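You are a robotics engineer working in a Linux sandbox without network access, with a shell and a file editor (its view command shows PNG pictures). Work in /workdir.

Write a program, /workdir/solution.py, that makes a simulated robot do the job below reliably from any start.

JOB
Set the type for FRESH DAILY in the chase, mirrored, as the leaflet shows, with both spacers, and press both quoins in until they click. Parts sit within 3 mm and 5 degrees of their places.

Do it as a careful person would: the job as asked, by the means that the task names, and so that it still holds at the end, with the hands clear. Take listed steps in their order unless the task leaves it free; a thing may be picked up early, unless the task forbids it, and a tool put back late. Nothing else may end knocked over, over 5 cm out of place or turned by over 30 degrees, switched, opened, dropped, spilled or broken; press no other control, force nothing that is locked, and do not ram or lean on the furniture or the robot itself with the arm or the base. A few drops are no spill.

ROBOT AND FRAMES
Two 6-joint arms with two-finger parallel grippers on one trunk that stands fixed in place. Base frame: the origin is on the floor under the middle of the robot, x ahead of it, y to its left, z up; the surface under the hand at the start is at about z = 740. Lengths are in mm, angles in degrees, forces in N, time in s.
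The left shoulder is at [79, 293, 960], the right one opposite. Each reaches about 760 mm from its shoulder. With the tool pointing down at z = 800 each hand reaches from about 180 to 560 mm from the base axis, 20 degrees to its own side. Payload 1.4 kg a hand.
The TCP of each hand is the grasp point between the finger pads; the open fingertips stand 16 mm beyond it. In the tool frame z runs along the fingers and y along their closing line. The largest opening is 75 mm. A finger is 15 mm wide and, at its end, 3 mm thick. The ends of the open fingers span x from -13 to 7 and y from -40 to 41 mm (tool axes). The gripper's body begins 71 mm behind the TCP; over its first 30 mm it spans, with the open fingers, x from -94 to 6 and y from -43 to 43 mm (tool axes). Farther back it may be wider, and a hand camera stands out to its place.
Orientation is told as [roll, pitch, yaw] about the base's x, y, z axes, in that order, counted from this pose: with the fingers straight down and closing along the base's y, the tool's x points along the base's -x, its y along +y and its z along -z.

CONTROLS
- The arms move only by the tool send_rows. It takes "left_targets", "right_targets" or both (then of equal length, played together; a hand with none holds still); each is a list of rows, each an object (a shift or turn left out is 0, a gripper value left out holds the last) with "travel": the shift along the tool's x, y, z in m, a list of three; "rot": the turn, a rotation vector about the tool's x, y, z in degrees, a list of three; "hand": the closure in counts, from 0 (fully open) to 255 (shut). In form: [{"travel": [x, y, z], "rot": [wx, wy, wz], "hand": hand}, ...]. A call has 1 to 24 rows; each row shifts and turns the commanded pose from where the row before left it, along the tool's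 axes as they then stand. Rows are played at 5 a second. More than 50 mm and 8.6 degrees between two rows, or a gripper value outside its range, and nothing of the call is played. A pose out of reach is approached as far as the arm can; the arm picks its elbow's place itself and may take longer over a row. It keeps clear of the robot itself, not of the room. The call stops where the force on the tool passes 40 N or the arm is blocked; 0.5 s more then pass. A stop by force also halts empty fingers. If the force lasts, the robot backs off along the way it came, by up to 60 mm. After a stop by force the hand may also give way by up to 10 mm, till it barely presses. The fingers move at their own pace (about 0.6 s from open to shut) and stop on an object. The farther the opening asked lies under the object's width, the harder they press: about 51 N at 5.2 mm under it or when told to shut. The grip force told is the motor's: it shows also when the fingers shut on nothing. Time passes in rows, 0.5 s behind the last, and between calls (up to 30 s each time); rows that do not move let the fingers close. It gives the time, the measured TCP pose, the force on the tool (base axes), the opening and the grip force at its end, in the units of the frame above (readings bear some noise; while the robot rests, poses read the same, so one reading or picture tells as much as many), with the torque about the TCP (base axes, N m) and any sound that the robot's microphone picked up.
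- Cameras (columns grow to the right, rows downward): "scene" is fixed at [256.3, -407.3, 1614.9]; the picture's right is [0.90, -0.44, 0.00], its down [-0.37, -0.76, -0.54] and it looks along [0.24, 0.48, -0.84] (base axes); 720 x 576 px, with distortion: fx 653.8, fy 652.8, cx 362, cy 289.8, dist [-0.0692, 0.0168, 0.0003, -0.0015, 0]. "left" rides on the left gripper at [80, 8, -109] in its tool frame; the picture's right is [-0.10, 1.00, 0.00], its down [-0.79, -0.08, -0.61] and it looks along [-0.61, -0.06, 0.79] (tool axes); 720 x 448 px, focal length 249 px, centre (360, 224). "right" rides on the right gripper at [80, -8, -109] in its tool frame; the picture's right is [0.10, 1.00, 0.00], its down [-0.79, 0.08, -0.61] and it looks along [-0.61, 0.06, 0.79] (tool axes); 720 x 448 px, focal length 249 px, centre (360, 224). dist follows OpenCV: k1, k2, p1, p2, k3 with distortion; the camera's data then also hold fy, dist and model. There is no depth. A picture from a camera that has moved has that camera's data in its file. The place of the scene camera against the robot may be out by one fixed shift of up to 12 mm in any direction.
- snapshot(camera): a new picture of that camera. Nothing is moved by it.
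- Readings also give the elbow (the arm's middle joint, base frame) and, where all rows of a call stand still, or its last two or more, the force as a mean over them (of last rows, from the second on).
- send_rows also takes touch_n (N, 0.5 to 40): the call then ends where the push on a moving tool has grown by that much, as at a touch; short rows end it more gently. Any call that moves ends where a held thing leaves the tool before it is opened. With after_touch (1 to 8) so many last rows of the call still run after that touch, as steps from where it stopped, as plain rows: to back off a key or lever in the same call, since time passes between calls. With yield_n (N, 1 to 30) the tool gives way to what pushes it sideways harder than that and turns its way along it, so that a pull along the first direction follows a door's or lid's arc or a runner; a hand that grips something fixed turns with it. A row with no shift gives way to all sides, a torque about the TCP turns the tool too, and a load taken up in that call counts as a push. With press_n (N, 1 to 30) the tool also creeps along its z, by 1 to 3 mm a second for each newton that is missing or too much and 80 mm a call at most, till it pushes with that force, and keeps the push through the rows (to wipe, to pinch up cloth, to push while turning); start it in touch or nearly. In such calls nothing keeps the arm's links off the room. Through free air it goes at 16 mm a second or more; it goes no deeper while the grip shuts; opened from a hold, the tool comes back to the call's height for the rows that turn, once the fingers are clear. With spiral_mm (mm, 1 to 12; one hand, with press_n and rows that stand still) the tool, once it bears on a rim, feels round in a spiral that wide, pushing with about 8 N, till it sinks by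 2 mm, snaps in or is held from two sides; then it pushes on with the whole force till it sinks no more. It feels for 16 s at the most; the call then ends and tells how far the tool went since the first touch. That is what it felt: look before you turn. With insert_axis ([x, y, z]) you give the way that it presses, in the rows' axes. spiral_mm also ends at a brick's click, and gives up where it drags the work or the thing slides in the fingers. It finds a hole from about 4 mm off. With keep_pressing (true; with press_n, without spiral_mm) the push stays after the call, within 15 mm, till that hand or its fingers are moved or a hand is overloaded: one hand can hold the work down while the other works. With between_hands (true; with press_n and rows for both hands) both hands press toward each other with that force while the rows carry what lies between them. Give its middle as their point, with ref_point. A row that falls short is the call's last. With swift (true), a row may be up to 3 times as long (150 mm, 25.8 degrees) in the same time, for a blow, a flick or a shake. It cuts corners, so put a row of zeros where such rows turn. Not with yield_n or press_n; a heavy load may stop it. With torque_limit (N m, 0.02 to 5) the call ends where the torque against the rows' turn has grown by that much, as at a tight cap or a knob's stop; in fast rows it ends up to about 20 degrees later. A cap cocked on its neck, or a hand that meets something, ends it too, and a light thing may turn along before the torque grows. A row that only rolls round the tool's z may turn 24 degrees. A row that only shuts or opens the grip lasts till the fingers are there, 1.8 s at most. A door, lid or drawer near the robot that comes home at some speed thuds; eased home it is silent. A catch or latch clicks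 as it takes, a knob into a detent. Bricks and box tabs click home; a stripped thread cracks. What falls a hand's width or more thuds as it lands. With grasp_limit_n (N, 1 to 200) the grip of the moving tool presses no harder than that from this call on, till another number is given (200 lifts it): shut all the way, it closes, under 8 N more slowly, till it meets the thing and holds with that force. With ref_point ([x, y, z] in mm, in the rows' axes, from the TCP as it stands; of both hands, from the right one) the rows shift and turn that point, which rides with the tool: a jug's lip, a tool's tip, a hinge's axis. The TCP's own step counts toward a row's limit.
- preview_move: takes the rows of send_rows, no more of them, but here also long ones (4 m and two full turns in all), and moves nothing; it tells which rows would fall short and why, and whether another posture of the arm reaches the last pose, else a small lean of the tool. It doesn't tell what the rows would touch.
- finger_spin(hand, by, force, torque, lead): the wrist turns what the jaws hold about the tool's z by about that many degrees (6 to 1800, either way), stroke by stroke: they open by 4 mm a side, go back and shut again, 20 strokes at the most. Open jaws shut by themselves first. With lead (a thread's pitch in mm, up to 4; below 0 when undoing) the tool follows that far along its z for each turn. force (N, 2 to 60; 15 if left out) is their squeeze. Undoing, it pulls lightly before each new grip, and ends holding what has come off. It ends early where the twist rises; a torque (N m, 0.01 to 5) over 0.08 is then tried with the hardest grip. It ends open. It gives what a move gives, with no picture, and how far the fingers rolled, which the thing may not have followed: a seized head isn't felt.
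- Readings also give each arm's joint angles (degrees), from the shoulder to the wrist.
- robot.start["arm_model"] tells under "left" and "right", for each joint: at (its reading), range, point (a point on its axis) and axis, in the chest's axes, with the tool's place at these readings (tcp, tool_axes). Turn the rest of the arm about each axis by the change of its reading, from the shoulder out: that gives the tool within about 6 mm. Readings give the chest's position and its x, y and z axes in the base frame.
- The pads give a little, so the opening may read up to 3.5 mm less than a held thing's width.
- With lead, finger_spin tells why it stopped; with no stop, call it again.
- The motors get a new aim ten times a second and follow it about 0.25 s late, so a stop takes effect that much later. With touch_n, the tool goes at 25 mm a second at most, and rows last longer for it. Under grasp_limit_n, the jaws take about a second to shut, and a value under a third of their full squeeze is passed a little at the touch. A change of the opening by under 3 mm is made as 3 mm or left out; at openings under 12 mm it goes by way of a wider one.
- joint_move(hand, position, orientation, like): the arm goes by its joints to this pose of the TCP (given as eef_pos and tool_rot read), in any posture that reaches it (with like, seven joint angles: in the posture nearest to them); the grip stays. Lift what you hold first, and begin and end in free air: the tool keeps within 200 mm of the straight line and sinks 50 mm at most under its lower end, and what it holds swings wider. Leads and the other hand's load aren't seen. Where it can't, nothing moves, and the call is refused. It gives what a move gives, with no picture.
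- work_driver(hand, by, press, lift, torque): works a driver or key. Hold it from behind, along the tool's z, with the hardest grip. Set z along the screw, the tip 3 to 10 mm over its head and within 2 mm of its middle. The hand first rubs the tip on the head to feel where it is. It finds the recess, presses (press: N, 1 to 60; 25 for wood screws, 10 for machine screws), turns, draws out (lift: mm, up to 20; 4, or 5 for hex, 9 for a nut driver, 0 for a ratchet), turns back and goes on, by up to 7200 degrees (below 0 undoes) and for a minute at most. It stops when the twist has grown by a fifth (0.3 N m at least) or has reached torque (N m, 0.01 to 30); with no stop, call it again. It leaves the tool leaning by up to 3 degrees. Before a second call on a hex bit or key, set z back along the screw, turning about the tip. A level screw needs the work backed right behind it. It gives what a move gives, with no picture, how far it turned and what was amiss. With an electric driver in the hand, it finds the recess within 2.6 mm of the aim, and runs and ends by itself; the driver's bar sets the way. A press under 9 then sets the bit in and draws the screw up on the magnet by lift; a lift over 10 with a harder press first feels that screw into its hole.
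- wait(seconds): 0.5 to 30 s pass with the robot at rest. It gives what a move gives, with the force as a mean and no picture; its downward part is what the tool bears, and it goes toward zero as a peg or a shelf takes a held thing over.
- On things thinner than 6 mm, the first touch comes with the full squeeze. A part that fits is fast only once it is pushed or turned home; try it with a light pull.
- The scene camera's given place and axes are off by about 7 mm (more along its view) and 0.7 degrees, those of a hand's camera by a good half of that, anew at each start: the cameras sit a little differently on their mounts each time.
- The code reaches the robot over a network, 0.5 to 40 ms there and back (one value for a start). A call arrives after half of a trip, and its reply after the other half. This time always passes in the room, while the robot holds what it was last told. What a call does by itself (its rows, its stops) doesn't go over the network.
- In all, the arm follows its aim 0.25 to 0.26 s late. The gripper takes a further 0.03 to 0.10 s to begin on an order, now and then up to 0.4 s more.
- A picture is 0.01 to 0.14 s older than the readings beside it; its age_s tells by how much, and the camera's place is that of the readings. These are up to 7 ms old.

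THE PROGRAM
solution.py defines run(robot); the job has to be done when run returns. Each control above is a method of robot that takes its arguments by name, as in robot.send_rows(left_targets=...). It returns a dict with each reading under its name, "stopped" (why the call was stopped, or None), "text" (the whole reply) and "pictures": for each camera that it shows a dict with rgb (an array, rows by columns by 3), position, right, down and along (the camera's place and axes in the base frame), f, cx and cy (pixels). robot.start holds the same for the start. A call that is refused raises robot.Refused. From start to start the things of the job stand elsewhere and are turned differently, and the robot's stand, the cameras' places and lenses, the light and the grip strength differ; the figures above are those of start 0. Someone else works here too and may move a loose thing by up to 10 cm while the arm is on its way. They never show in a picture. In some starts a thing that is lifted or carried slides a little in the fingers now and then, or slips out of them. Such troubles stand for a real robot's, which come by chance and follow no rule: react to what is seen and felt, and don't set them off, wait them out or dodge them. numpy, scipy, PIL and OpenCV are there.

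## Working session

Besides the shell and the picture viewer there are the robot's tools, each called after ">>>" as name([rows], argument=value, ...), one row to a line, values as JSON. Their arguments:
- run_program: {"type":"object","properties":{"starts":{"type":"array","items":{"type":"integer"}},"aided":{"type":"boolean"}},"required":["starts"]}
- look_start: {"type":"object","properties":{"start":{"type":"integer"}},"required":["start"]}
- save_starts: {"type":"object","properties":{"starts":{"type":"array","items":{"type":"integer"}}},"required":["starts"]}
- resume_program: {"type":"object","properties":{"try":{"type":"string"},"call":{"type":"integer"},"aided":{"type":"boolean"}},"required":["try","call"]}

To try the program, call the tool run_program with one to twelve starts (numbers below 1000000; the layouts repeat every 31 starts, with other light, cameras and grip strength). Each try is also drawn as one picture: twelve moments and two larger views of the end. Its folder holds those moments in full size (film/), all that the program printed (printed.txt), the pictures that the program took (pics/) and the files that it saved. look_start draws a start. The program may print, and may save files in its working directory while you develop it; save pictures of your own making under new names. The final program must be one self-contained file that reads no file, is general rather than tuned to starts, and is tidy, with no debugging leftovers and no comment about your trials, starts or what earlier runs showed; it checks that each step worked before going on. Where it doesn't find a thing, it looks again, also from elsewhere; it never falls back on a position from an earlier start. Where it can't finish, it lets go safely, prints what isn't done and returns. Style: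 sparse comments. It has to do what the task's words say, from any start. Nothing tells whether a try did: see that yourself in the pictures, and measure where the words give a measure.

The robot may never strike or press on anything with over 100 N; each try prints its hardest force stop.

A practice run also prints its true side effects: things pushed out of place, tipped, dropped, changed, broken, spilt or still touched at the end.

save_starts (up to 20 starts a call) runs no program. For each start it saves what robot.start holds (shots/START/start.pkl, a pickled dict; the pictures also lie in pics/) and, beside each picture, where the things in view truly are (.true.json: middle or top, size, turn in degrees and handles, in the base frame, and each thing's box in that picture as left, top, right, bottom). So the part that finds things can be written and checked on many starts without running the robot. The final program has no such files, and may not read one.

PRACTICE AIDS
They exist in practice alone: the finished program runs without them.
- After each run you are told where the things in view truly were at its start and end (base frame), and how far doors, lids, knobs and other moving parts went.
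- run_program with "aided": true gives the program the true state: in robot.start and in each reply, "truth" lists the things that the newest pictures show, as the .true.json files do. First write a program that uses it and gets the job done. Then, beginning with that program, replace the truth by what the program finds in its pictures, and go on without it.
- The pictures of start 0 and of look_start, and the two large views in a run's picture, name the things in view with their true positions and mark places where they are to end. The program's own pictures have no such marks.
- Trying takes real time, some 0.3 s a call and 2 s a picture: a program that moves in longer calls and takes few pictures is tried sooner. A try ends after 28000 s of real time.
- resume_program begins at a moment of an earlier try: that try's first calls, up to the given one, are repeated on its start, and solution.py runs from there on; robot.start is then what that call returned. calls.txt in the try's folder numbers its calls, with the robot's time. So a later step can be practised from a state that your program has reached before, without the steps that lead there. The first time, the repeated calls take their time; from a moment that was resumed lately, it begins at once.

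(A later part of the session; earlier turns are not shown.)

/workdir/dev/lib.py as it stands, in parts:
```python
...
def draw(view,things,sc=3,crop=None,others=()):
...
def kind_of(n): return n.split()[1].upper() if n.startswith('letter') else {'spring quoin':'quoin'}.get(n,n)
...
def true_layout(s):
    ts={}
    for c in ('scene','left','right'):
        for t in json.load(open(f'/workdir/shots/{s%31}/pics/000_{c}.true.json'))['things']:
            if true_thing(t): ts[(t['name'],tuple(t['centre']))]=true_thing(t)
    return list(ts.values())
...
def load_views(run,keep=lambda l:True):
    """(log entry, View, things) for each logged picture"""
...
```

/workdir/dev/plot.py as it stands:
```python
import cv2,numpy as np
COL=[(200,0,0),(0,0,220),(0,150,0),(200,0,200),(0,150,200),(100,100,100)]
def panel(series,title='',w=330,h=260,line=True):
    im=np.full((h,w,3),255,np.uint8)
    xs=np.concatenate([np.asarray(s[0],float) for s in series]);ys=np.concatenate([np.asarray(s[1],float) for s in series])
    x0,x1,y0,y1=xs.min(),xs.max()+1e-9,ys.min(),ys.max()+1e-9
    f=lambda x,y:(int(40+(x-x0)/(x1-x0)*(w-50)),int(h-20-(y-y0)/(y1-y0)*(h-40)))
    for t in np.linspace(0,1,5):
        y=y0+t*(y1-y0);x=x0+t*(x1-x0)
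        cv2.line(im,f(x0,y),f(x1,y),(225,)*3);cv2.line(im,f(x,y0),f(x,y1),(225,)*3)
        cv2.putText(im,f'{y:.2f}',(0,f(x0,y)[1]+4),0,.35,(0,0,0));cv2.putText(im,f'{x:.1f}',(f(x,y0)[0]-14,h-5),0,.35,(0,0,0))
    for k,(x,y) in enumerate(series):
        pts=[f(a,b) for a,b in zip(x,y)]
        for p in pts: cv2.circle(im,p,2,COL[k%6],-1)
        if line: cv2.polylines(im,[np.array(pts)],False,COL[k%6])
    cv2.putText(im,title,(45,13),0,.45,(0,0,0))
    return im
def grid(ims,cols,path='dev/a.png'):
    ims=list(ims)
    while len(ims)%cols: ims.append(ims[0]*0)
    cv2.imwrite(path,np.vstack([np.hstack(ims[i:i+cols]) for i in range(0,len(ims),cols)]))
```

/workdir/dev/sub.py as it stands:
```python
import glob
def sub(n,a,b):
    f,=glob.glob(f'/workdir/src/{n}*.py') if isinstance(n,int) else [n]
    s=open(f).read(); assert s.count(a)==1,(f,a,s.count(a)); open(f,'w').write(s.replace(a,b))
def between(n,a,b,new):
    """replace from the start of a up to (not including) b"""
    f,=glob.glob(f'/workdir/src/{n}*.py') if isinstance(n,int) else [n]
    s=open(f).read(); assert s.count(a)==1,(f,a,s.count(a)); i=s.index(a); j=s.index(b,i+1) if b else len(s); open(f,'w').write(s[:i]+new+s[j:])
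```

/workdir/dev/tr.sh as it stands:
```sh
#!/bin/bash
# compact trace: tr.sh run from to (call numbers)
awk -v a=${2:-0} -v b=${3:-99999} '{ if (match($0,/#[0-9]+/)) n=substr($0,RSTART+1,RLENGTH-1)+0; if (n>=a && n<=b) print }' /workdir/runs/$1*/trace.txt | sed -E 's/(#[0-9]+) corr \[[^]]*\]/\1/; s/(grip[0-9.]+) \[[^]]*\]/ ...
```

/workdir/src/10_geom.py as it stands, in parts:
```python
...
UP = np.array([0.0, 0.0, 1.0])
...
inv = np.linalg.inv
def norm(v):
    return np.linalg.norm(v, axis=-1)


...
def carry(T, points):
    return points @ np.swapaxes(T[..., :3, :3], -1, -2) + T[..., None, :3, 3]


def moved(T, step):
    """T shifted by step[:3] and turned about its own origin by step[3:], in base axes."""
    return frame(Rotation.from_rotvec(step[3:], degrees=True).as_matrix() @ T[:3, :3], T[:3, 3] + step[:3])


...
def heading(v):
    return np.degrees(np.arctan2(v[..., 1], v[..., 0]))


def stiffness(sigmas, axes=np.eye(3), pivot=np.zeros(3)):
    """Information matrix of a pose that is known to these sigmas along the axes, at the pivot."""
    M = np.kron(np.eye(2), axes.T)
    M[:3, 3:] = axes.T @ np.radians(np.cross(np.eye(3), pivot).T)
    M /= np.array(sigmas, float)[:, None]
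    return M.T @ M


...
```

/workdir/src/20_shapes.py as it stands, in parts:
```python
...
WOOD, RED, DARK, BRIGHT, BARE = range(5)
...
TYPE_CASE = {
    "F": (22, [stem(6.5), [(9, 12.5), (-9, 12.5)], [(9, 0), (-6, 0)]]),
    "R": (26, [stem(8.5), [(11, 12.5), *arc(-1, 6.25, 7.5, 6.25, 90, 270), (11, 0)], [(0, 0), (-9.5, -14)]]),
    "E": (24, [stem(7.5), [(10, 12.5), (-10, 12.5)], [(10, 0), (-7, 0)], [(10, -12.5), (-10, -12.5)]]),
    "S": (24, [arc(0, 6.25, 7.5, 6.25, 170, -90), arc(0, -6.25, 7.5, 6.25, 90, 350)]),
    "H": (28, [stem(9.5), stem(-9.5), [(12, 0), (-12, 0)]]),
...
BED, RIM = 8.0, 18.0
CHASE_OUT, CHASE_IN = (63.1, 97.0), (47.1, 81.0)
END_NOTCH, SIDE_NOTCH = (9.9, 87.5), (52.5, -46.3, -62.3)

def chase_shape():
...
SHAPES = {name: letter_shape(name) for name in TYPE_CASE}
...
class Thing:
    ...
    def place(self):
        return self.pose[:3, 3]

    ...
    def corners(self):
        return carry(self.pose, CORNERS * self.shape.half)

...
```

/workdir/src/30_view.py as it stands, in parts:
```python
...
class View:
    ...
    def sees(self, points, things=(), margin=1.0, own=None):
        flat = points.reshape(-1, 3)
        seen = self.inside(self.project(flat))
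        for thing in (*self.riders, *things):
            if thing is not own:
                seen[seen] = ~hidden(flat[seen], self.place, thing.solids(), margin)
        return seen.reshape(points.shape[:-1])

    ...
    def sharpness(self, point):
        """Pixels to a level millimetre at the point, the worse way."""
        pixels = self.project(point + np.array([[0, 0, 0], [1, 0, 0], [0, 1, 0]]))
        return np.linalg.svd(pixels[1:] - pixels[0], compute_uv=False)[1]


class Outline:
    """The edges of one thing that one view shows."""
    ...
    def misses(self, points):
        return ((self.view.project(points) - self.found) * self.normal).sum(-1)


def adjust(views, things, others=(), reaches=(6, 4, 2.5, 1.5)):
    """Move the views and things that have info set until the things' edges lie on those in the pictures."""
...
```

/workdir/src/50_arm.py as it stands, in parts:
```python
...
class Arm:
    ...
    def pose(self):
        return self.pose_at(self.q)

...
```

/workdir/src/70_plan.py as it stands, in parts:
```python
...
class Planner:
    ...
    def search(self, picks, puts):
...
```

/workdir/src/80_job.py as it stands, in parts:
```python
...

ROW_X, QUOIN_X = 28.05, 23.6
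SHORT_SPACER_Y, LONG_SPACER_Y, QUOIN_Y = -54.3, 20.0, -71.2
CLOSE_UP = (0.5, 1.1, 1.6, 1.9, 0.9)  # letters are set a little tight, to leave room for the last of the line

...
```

```bash
cd /workdir; cat > dev/show.py <<'E'
from lib import *
# show.py run n1,n2,... [x0 y0 x1 y1 scale]
run,=glob.glob(f'/workdir/runs/{sys.argv[1]}*');ns=[int(n) for n in sys.argv[2].split(',')];a=[float(x) for x in sys.argv[3:]]
ims=[draw(v,ts+v.riders[1:],a[4] if a else 1,a[:4] or None) for l,v,ts in load_views(run,lambda l:l['n'] in ns)]
grid(ims,min(len(ims),max(1,1500//ims[0].shape[1])))
E
dev/tr.sh 016_start0 18 50 | grep -v jog; python3 dev/show.py 016_start0 57,65 120 20 600 340 1.5;  dev/tr.sh 016_start21 18 130 | grep -v jog | awk 'NR<22||NR%5==0'
```

```text
 #18 look left t=30 corr [2.7 -6 -1 -.6 -.8 .1] T9 D8 R8 I8 P8 q7 l8 q6 Y9 c9 n 15
STATE 18 short spacer
PLAN short spacer left w14 tilt 34/0>34/0 from [487.1 223.1 746.5] to [541.8 -76 754.5]
 #22 look left t=37 corr [-2.8 5.5 -2.2 0 -1 0] A7 T7 D7 R6 s7 H7 c7 n 15
 #26 ch.59/31
 #28 ch.51/32
 steer miss 1.1 [-.2 3.2 -2.5 0 .5 .5]
 #30 ch.56/21
 #32 ch.54/26
 #34 ch.55/26
 steer miss .9 [-.5 .1 -.9 -.7 -.1 .1]
 #39 look left t=55 corr [-4.6 4 -13.1 -1.3 5.7 1] L5 c2 n 12
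 grip.56 at [2.9 -64.8 63.9 -4.6 2.1 1]
 #41 ch.44/362 grip.58 at [.8 -55.3 26.5 2 -1.1 -1.3]
 #43 ch.43/365 grip.59 at [3.3 -51.6 23.2 .4 -.2 .4]
 #45 ch.46/349 grip.62 at [-1.5 -52.6 18.9 .1 1 0]
 steer miss .8 [1.6 -1.7 .1 -.1 -1 0]
 #47 ch.45/342 grip.58 at [1.1 -55.6 14.9 -.8 0 .1]
 #49 ch.46/342 grip.61 at [.7 -55.1 13.6 -.4 .1 -.4]
 #18 look left t=30 corr [.2 1.5 -.7 .1 -.1 -.4] A9 F8 E8 S8 D9 P8 l8 H8 I8 Y9 T8 L8 q7 c9 n 16
STATE 18 short spacer
PLAN short spacer right w14 tilt 10/0>10/0 from [543.4 -215.8 746.5] to [440 -77.9 754.5]
 #23 look right t=40 corr [-.3 -6 -.3 -.9 -1.4 -.2] E7 l6 s9 I8 q5 c8 n 16
 #27 ch.79/83
 steer miss .9 [-.3 2.7 -1.5 .1 .3 .4]
 #29 ch.85/66
 #31 ch.84/65
 steer miss .8 [-.2 1 -.6 -.3 0 -.1]
 #35 look right t=53 corr [-1.9 .6 -1.3 -.4 0 -.1] A7 F7 E7 R6 I7 c9 n 15
 grip.80 at [-4.1 -53.3 42.1 -.4 .1 -.3]
 #37 ch.88/360 grip.78 at [-.2 -51.1 19.5 0 -.4 .1]
 #39 ch.87/360 grip.79 at [3 -57 19.9 .1 -.4 -.6]
 steer miss 1.1 [-2.9 2.7 -.9 -.1 .4 .6]
 #41 ch.87/351 grip.73 at [.9 -55.5 11.5 .6 -.4 -.1]
 #43 ch.86/353 grip.72 at [.8 -52.8 11.8 1.2 -.5 -.2]
 #45 ch.87/351 grip.75 at [1.2 -53.9 11.8 .9 -.6 .6]
 #47 ch.87/351 grip.71 at [.6 -53.9 11.9 .9 -.4 .1]
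 #49 ch.87/351 grip.69 at [.3 -54 11.4 .9 -.4 .1]
 #51 ch.87/351 grip.71 at [.3 -54.1 11.3 .9 -.4 .1]
 #53 ch.87/351 grip.71 at [.2 -54 11.4 .9 -.4 .1]
 #61 ch.86/351 grip.71 at [.1 -54.1 11.1 .9 -.4 .1]
 #71 ch.87/351 grip.71 at [0 -54 11.2 .9 -.3 0]
 #81 ch.86/351 grip.72 at [.1 -54.1 11.3 .8 -.3 0]
 #91 ch.87/351 grip.72 at [.3 -54.1 11.5 .8 -.4 0]
 #101 ch.88/351 grip.71 at [.2 -54.2 11.4 .8 -.3 0]
 #111 ch.87/351 grip.71 at [.4 -54.1 11.4 .8 -.4 0]
 grip.81 at [.3 -55.7 45 -.1 0 -.2]
 #123 ch.87/355 grip.73 at [1.4 -53.7 11.9 .1 -.2 -.1]
```

View /workdir/dev/a.png

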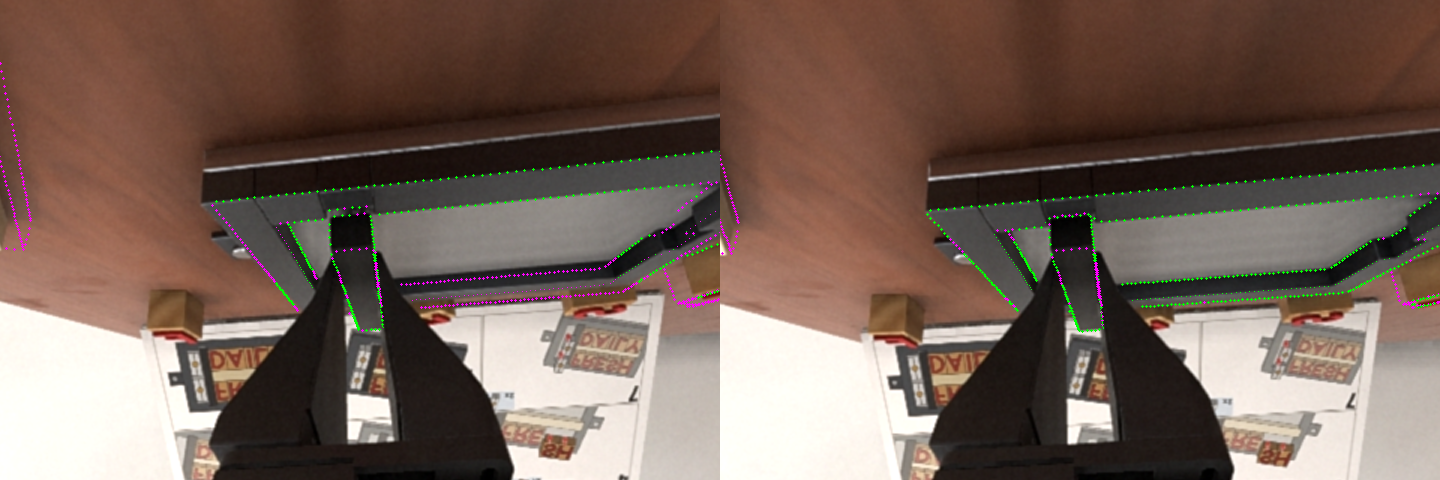

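```bash
cd /workdir; dev/tr.sh 016_start21 45 59; dev/tr.sh 016_start21 215 255 | grep -v "^ File\|^ [a-z]*[.( ][a-z_]"| head -44;  python3 dev/show.py 016_start21 53 220 60 520 300 4
```

```text
 #45 ch.87/351 grip.75 at [1.2 -53.9 11.8 .9 -.6 .6]
 jog [0 0 0 .2 0 .5] [0 0 0 .2 0 .5]
 #47 ch.87/351 grip.71 at [.6 -53.9 11.9 .9 -.4 .1]
 jog [0 .8 0 0 0 0] [0 .2 -.1 0 .1 0]
 #49 ch.87/351 grip.69 at [.3 -54 11.4 .9 -.4 .1]
 jog [0 .7 0 0 0 0] [0 .1 0 0 0 0]
 #51 ch.87/351 grip.71 at [.3 -54.1 11.3 .9 -.4 .1]
 jog [0 .7 0 0 0 0] [0 0 0 .1 0 0]
 #53 ch.87/351 grip.71 at [.2 -54 11.4 .9 -.4 .1]
 jog [0 .7 0 0 0 0] [0 0 0 0 0 .]
 #55 ch.87/351 grip.71 at [.2 -54.1 11.3 .9 -.4 .1]
 jog [0 .7 0 0 0 0] [0 0 0 0 0 .]
 #57 ch.87/351 grip.71 at [.1 -54.1 11.3 .9 -.3 0]
 jog [0 .7 0 0 0 0] [0 0 0 0 0 .]
 #59 ch.86/351 grip.71 at [.1 -54.1 11.2 .9 -.4 .1]
 jog [0 .7 0 0 0 0] [0 0 0 0 0 .]
 #215 ch.87/354 grip.73 at [.2 -53.9 11.3 -.1 -.2 -.3]
 jog [0 0 0 0 0 -.] [0 0 0 0 0 -.1]
 #217 ch.88/354 grip.71 at [.2 -54 11.4 -.1 -.1 -.2]
 jog [0 0 0 0 0 .1] [0 0 0 0 0 .1]
 #219 ch.87/354 grip.71 at [.3 -53.9 11.4 -.1 -.2 -.3]
 jog [0 0 0 0 0 -.] [0 0 0 0 0 .]
 #221 ch.87/354 grip.72 at [.2 -54 11.5 -.1 -.2 -.2]
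 jog [0 0 0 0 0 .] [0 0 0 0 0 .]
 #223 ch.87/354 grip.73 at [.3 -54 11.5 -.1 -.2 -.2]
 jog [0 0 0 0 0 .] [0 0 0 0 0 .]
 #225 ch.87/354 grip.75 at [.3 -54 11.4 -.1 -.2 -.3]
 jog [0 0 0 0 0 .] [0 0 0 0 0 .]
 #227 ch.87/354 grip.72 at [.3 -54 11.5 0 -.2 -.3]
 jog [0 0 0 0 0 .] [0 0 0 0 0 .]
 #229 ch.86/354 grip.73 at [.3 -54 11.5 -.1 -.2 -.3]
 jog [0 0 0 0 0 .] [0 0 0 0 0 .]
 #231 ch.87/354 grip.72 at [.3 -54 11.5 -.1 -.2 -.3]
 jog [0 0 0 0 -.1 0] [0 0 0 0 -.1 0]
 #233 ch.87/354 grip.74 at [.3 -54.1 11.5 0 -.2 -.3]
 jog [0 0 0 0 -.1 0] [0 0 0 0 0 .]
 #235 ch.87/354 grip.72 at [.3 -54 11.5 -.1 -.2 -.3]
 jog [0 0 0 0 -.1 0] [0 0 0 0 0 .]
 #237 ch.86/354 grip.73 at [.3 -54.1 11.5 -.1 -.2 -.3]
 jog [0 0 0 0 -.1 0] [0 0 0 0 -.1 0]
 #239 ch.87/354 grip.72 at [.1 -53.7 11.5 .1 -.1 -.3]
 jog [0 .7 0 0 0 0] [0 .2 0 0 .1 0]
 #241 ch.87/353 grip.75 at [-.1 -53.8 11.2 0 -.1 -.3]
 jog [0 .7 0 0 0 0] [0 0 0 0 0 .]
 #243 ch.87/353 grip.73 at [-.2 -53.8 11.2 0 -.1 -.2]
 jog [0 .7 0 0 0 0] [0 0 -.1 .1 0 0]
 #245 ch.87/353 grip.73 at [-.2 -53.8 11.2 0 -.1 -.3]
 jog [0 .7 0 0 0 0] [0 0 0 0 0 .]
 #247 ch.87/353 grip.75 at [-.2 -53.8 11.2 0 0 -.3]
 jog [0 .7 0 0 0 0] [.1 0 0 0 0 0]
 #249 ch.86/353 grip.74 at [-.2 -53.8 11.2 0 0 -.3]
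 jog [0 .7 0 0 0 0] [0 0 0 0 0 .]
 #251 ch.87/353 grip.72 at [-.2 -53.9 11.1 0 0 -.3]
 jog [0 .7 0 0 0 0] [0 .5 0 0 0 0]
 #253 ch.87/344 grip.71 at [-1.4 -54.6 7.6 -.2 0 -.3]
 jog [0 .7 0 -.9 0 -.3] [0 .4 0 -.8 0 -.3]
 #255 ch.85/356 grip.63 at [-.3 -54.3 3.6 -.1 -.1 .1]
Traceback (most recent call last):
```

View /workdir/dev/a.png

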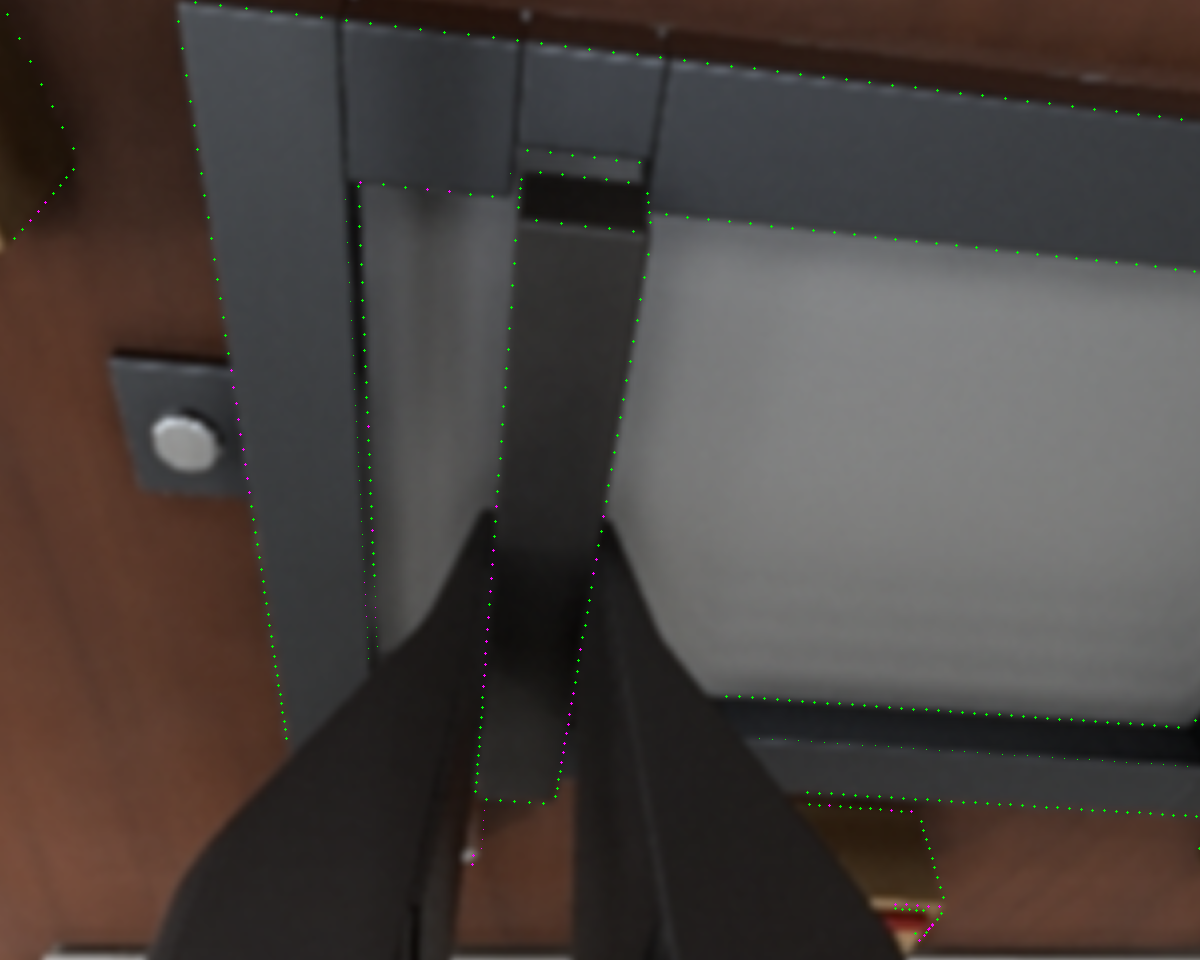

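```bash
cd /workdir; cat > dev/bias.py <<'E'
from lib import *
for run in sys.argv[1:]:
    run,=glob.glob(f'/workdir/runs/{run}*');V=pickle.load(open(f'{run}/log.pkl','rb'))['V'];R=collections.defaultdict(list)
    for l in V:
        if not l['held'] or not l['truth'] or not l['nforme']: continue
        k,T=l['held'];tr=l['truth'][0];tr=tr['things'] if isinstance(tr,dict) else tr
        c=[t for t in tr if kind_of(t['name'])==k and norm(np.array(t['centre'])-T[:3,3])<30];C=l['things'][0]
        rel=inv(C[1])@T
        if c and C[2]>.6 and rel[2,3]<45 and abs(rel[0,3])<50: R[k,l['arm']].append(np.r_[c[0]['centre']-rel[:3,3]-[0,0,740],norm((inv(l['pose'])@T)[:3,3]),np.degrees(np.arccos(-l['pose'][2,2])),heading(l['pose'][:3,2])])
    for k,v in R.items(): v=np.array(v);print(run[-11:],k,len(v),'true-meas',v[:,:3].mean(0),'sd',v[:,:3].std(0),'dist',v[[0,-1],3],'view',v[-1,4:].round())
E
python3 dev/bias.py 016_start21 016_start0 012; python3 - <<'E'
import pickle
V=pickle.load(open('/workdir/runs/016_start21/log.pkl','rb'))['V'];t=V[20]['truth'][0];print(type(t),[x for x in t if 'letter' not in x['name']])
E
```

```text
016_start21 ('short spacer', 'right') 106 true-meas [440.72 -27.07  -0.43] sd [0.25 0.19 0.33] dist [144.86 144.44] view [45.  4.]
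/016_start0 ('short spacer', 'left') 18 true-meas [540.51 -27.42   0.46] sd [0.74 0.18 0.5 ] dist [172.03 172.11] view [73. -3.]
012_start28 ('short spacer', 'left') 14 true-meas [441.28 -77.18   1.12] sd [0.47 0.33 0.38] dist [166.73 167.02] view [70. -5.]
012_start28 ('long spacer', 'right') 14 true-meas [439.67 -77.23   0.21] sd [0.34 0.18 0.39] dist [141.91 142.  ] view [37. 96.]
012_start28 ('F', 'right') 11 true-meas [440.13 -77.74  -0.63] sd [0.27 0.16 0.18] dist [146.15 146.2 ] view [37.  5.]
<class 'list'> [{'name': 'long spacer', 'centre': [306.0, -103.0, 746.0], 'size': [131.0, 18.0, 13.0], 'yaw': -86.0, 'tilt': 0, 'foot_top_z': [740.0, 753.0]}, {'name': 'short spacer', 'centre': [441.0, -81.0, 766.0], 'size': [14.0, 102.0, 13.0], 'yaw': -90.0, 'tilt': 1, 'foot_top_z': [758.0, 773.0]}, {'name': 'spring quoin', 'centre': [539.0, -108.0, 749.0], 'size': [18.0, 38.0, 24.0], 'yaw': 47.0, 'tilt': 90, 'foot_top_z': [740.0, 758.0]}, {'name': 'spring quoin', 'centre': [342.0, 149.0, 749.0], 'size': [18.0, 38.0, 24.0], 'yaw': 172.0, 'tilt': 90, 'foot_top_z': [740.0, 758.0]}, {'name': 'leaflet', 'centre': [693.0, 15.0, 873.0], 'size': [420.0, 193.0, 265.0], 'yaw': -85.0, 'tilt': 0, 'foot_top_z': [740.0, 1005.0]}]
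```

```bash
cd /workdir; cat > dev/chaseba.py <<'E'
from lib import *
import lib
data=[]
for r in sys.argv[1:]:
    r,=glob.glob(f'/workdir/runs/{r}*');true=true_layout(int(r.split('start')[1]))
    for l,v,ts in load_views(r,lambda l:l['tag']=='look' and l['nforme'] and l['things'][0][2]>.6):
        pr=[(t,u) for t in ts[l['nforme']:] for u in true if u.kind==t.kind and norm(u.place-t.place)<20]
        a=np.array([t.place[0]+1j*t.place[1] for t,u in pr]);b=np.array([u.place[0]+1j*u.place[1] for t,u in pr])
        k=np.vdot(b-b.mean(),a-a.mean())/np.vdot(b-b.mean(),b-b.mean());c=(b-b.mean())*k/abs(k)+a.mean()
        for (t,u),z in zip(pr,c): t.true=np.array([z.real,z.imag])
        data.append((l,v,ts))
    print(r,'map scale',abs(k))
def setp(p):
    lib.BED,lib.RIM=p[:2];lib.CHASE_OUT=p[2:4];lib.CHASE_IN=p[4:6];lib.END_NOTCH=p[6:8];lib.SIDE_NOTCH=p[8:11];return chase_shape()
p=np.r_[BED,RIM,CHASE_OUT,CHASE_IN,END_NOTCH,SIDE_NOTCH]+.003*np.arange(11);N=len(p)
for it in range(5):
    S=setp(p);D=[(setp(p+1e-5*e).points-S.points)*1e5 for e in np.eye(N)];H=np.diag([1e4,1e4]+[.1]*9);g=np.zeros(N);sup=[]
    for l,v,ts in data:
        ch=ts[0];ch.shape=S
        use=[ch]+[t for t in ts[1:] if hasattr(t,'true') and v.sharpness(t.place)>.4 and v.sees(t.corners()).mean()>.6]
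        if len(use)<4: continue
        for t in use: t.info=stiffness([1,1,.01,.01,.01,3])
        v.info=stiffness([5,5,5,2,2,2]) if it==0 else None;adjust([v],use,ts,(3,2,1.5));sup.append(ch.support)
        M=N+6+3*len(use);Hl=np.eye(M)*1e-2;Hl[:N,:N]=0;gl=np.zeros(M)
        for i,t in enumerate(use):
            o=Outline(v,t,ts);s=slice(N+6+3*i,N+8+3*i)
            if not len(o.points): continue
            o.search(1.5);P=carry(t.pose,o.points);m,*n=o.misses(P+.01*np.eye(4,3,-1)[:,None]);sl=(n-m).T*100;w=o.weight*o.trust/(1+(m/.7)**2)**2
            A=np.zeros((len(m),M));A[:,N:N+6]=-np.c_[sl,np.radians(np.cross(P-v.place,sl))]
            A[:,N+6+3*i:N+9+3*i]=np.c_[sl,np.radians(np.cross(P-t.place,sl))][:,[0,1,5]]
            if i: Hl[s,s]+=np.eye(2)*5;gl[s]+=5*(t.place[:2]-t.true)
            else:
                rows=[np.flatnonzero((S.points==q).all(1))[0] for q in o.points]
                A[:,:N]=np.array([(d[rows]@t.pose[:3,:3].T*sl).sum(1) for d in D]).T
            Hl+=A.T@(w[:,None]*A);gl+=A.T@(w*m)
        K=Hl[:N,N:]@inv(Hl[N:,N:]);H+=Hl[:N,:N]-K@Hl[N:,:N];g+=gl[:N]-K@gl[N:]
        d=-inv(Hl[N:,N:])@gl[N:];v.pose=moved(v.pose,d[:6])
        for t,e in zip(use,d[6:].reshape(-1,3)): t.pose=moved(t.pose,np.r_[e[:2],0,0,0,e[2]])
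    p=p-np.linalg.solve(H,g);print(p[2:],np.mean(sup).round(3),len(sup))
print(np.sqrt(np.diag(inv(H)))[2:])
E
python3 dev/chaseba.py 012 016_start21 016_start0
```

```text
/workdir/runs/012_start28 map scale 1.0159198112292958
/workdir/runs/016_start21 map scale 1.0167102447154823
/workdir/runs/016_start0 map scale 1.015215398288267
[ 62.31  95.7   46.47  79.73   9.65  86.2   51.98 -45.86 -61.2 ] 0.895 32
[ 62.23  95.48  46.43  79.46   9.64  85.95  51.98 -45.78 -61.03] 0.761 32
[ 62.25  95.51  46.43  79.5    9.62  85.98  52.   -45.8  -61.06] 0.872 32
[ 62.25  95.54  46.42  79.54   9.6   86.03  52.   -45.83 -61.08] 0.887 32
[ 62.25  95.55  46.42  79.57   9.59  86.04  52.01 -45.84 -61.1 ] 0.892 32
[0.03 0.05 0.03 0.05 0.16 0.14 0.1  0.39 0.32]
```

```bash
cd /workdir; python3 - <<'E'
import sys;sys.path.insert(0,'dev')
from sub import *
sub(20,'(63.1, 97.0), (47.1, 81.0)','(62.27, 95.55), (46.42, 79.57)')
sub(20,'(9.9, 87.5), (52.5, -46.3, -62.3)','(9.62, 86.04), (52.0, -45.85, -61.1)')
sub(80,'28.05, 23.6','27.7, 23.3')
sub(80,'-54.3, 20.0, -71.2','-53.5, 19.8, -70.0')
sub(80,'(0.5, 1.1, 1.6, 1.9, 0.9)','(0.2, 0.5, 0.9, 1.4, 0.7)')
E
cat > dev/partba.py <<'E'
from lib import *
data=[]
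for r in sys.argv[1:]:
    r,=glob.glob(f'/workdir/runs/{r}*');true=true_layout(int(r.split('start')[1]))
    for l,v,ts in load_views(r,lambda l:(l['tag']=='look' or not l['held']) and l['nforme'] and l['things'][0][2]>.6):
        pr=[(t,u) for t in ts[l['nforme']:] for u in true if u.kind==t.kind and norm(u.place-t.place)<20 and abs(u.place[2]-t.place[2])<1]
        if len(pr)<5: continue
        a=np.array([t.place[0]+1j*t.place[1] for t,u in pr]);b=np.array([u.place[0]+1j*u.place[1] for t,u in pr])
        k=np.vdot(b-b.mean(),a-a.mean())/np.vdot(b-b.mean(),b-b.mean());c=(b-b.mean())*k/abs(k)+a.mean()
        for (t,u),z in zip(pr,c): t.true=np.array([z.real,z.imag])
        data.append((l,v,ts))
    print(r,'map scale',abs(k))
names=['L side','L top','L bottom','G scale','G z','G stroke','long','short','quoin','chase scale','chase inset'];N=len(names);D={};P0={}
for k,S in SHAPES.items():
    d=np.zeros((N,)+S.points.shape);n=S.normals.sum(1);P0[k]=S.points.copy()
    if k in TYPE_CASE:
        w=(S.material==WOOD)[:,None];d[0]=n*[1,1,0]*w;d[1]=UP*w*(n[:,2:]>.5);d[2]=-UP*w*(n[:,2:]<-.5);d[3]=S.points*[1,1,0]/15*~w;d[4]=UP*~w*(n[:,2:]>0);d[5]=n*[1,1,0]*~w
    elif k=='chase': d[9]=S.points*[1,1,0]/100;d[10]=n*[1,1,0]
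    else: d[names.index(k.split()[0])]=n
    D[k]=d
p=np.zeros(N)
for it in range(8):
    for k,S in SHAPES.items(): S.points=P0[k]+np.tensordot(p,D[k],1)
    H=np.eye(N)*4;g=4*p;sup=[]
    for l,v,ts in data:
        use=ts[:1]+[t for t in ts[1:] if hasattr(t,'true') and v.sharpness(t.place)>.4 and v.sees(t.corners()).mean()>.3]
        if len(use)<4: continue
        for t in use: t.info=stiffness([1,1,.01,.01,.01,3])
        v.info=stiffness([5,5,5,2,2,2]) if it==0 else None;adjust([v],use,ts,(3,2,1.5));sup+=[t.support for t in use]
        M=N+6+3*len(use);Hl=np.eye(M)*1e-2;Hl[:N,:N]=0;gl=np.zeros(M)
        for i,t in enumerate(use):
            o=Outline(v,t,ts);s=slice(N+6+3*i,N+8+3*i)
            if not len(o.points) or t.support<.4: continue
            o.search(1.5);P=carry(t.pose,o.points);m,*n=o.misses(P+.01*np.eye(4,3,-1)[:,None]);sl=(n-m).T*100;w=o.weight*o.trust/(1+(m/.8)**2)**2
            A=np.zeros((len(m),M));A[:,N:N+6]=-np.c_[sl,np.radians(np.cross(P-v.place,sl))]
            A[:,N+6+3*i:N+9+3*i]=np.c_[sl,np.radians(np.cross(P-t.place,sl))][:,[0,1,5]]
            if i: Hl[s,s]+=np.eye(2)*5;gl[s]+=5*(t.place[:2]-t.true)
            rows=(o.points[:,None]==t.shape.points).all(-1).argmax(1)
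            A[:,:N]=(D[t.kind][:,rows]@t.pose[:3,:3].T*sl).sum(-1).T
            Hl+=A.T@(w[:,None]*A);gl+=A.T@(w*m)
        K=Hl[:N,N:]@inv(Hl[N:,N:]);H+=Hl[:N,:N]-K@Hl[N:,:N];g+=gl[:N]-K@gl[N:]
        d=-inv(Hl[N:,N:])@gl[N:];v.pose=moved(v.pose,d[:6])
        for t,e in zip(use,d[6:].reshape(-1,3)): t.pose=moved(t.pose,np.r_[e[:2],0,0,0,e[2]])
    p=p-np.linalg.solve(H,g)
    if it>4: print(p,np.mean(sup).round(3),len(sup))
print(names,np.sqrt(np.diag(inv(H))))
E
python3 dev/partba.py 012 016_start21 016_start0
```

```text
/workdir/runs/012_start28 map scale 1.0159198112292958
/workdir/runs/016_start21 map scale 1.0167102447154823
/workdir/runs/016_start0 map scale 1.015215398288267
[-0.13 -0.43  0.   -0.26 -0.42 -0.16 -0.08  0.   -0.05 -0.16  0.  ] 0.696 373
[-0.13  0.   -0.08 -0.26 -0.41 -0.17 -0.08 -0.16 -0.06 -0.17  0.  ] 0.841 374
[-0.07 -0.44 -0.11 -0.25 -0.42 -0.17 -0.08  0.   -0.05 -0.16  0.  ] 0.701 373
['L side', 'L top', 'L bottom', 'G scale', 'G z', 'G stroke', 'long', 'short', 'quoin', 'chase scale', 'chase inset'] [0.02 0.04 0.22 0.02 0.04 0.01 0.03 0.5  0.05 0.04 0.01]
```

```bash
cd /workdir; sed -i "s/^    D\[k\]=d$/    D[k]=d\n    if k!='chase': S.solids[...,3]+=.6/" dev/partba.py; python3 dev/partba.py 012 016_start21 016_start0 | tail -4
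```

```text
[-0.16 -0.77 -0.08 -0.25 -0.41 -0.17 -0.08 -0.28 -0.07 -0.16  0.  ] 0.772 374
[-0.15 -0.79 -0.08 -0.25 -0.41 -0.18 -0.08 -0.28 -0.07 -0.16  0.  ] 0.772 374
[-0.14 -0.8  -0.09 -0.25 -0.41 -0.18 -0.08 -0.28 -0.06 -0.16  0.  ] 0.773 374
['L side', 'L top', 'L bottom', 'G scale', 'G z', 'G stroke', 'long', 'short', 'quoin', 'chase scale', 'chase inset'] [0.01 0.03 0.04 0.02 0.04 0.01 0.03 0.03 0.05 0.04 0.01]
```

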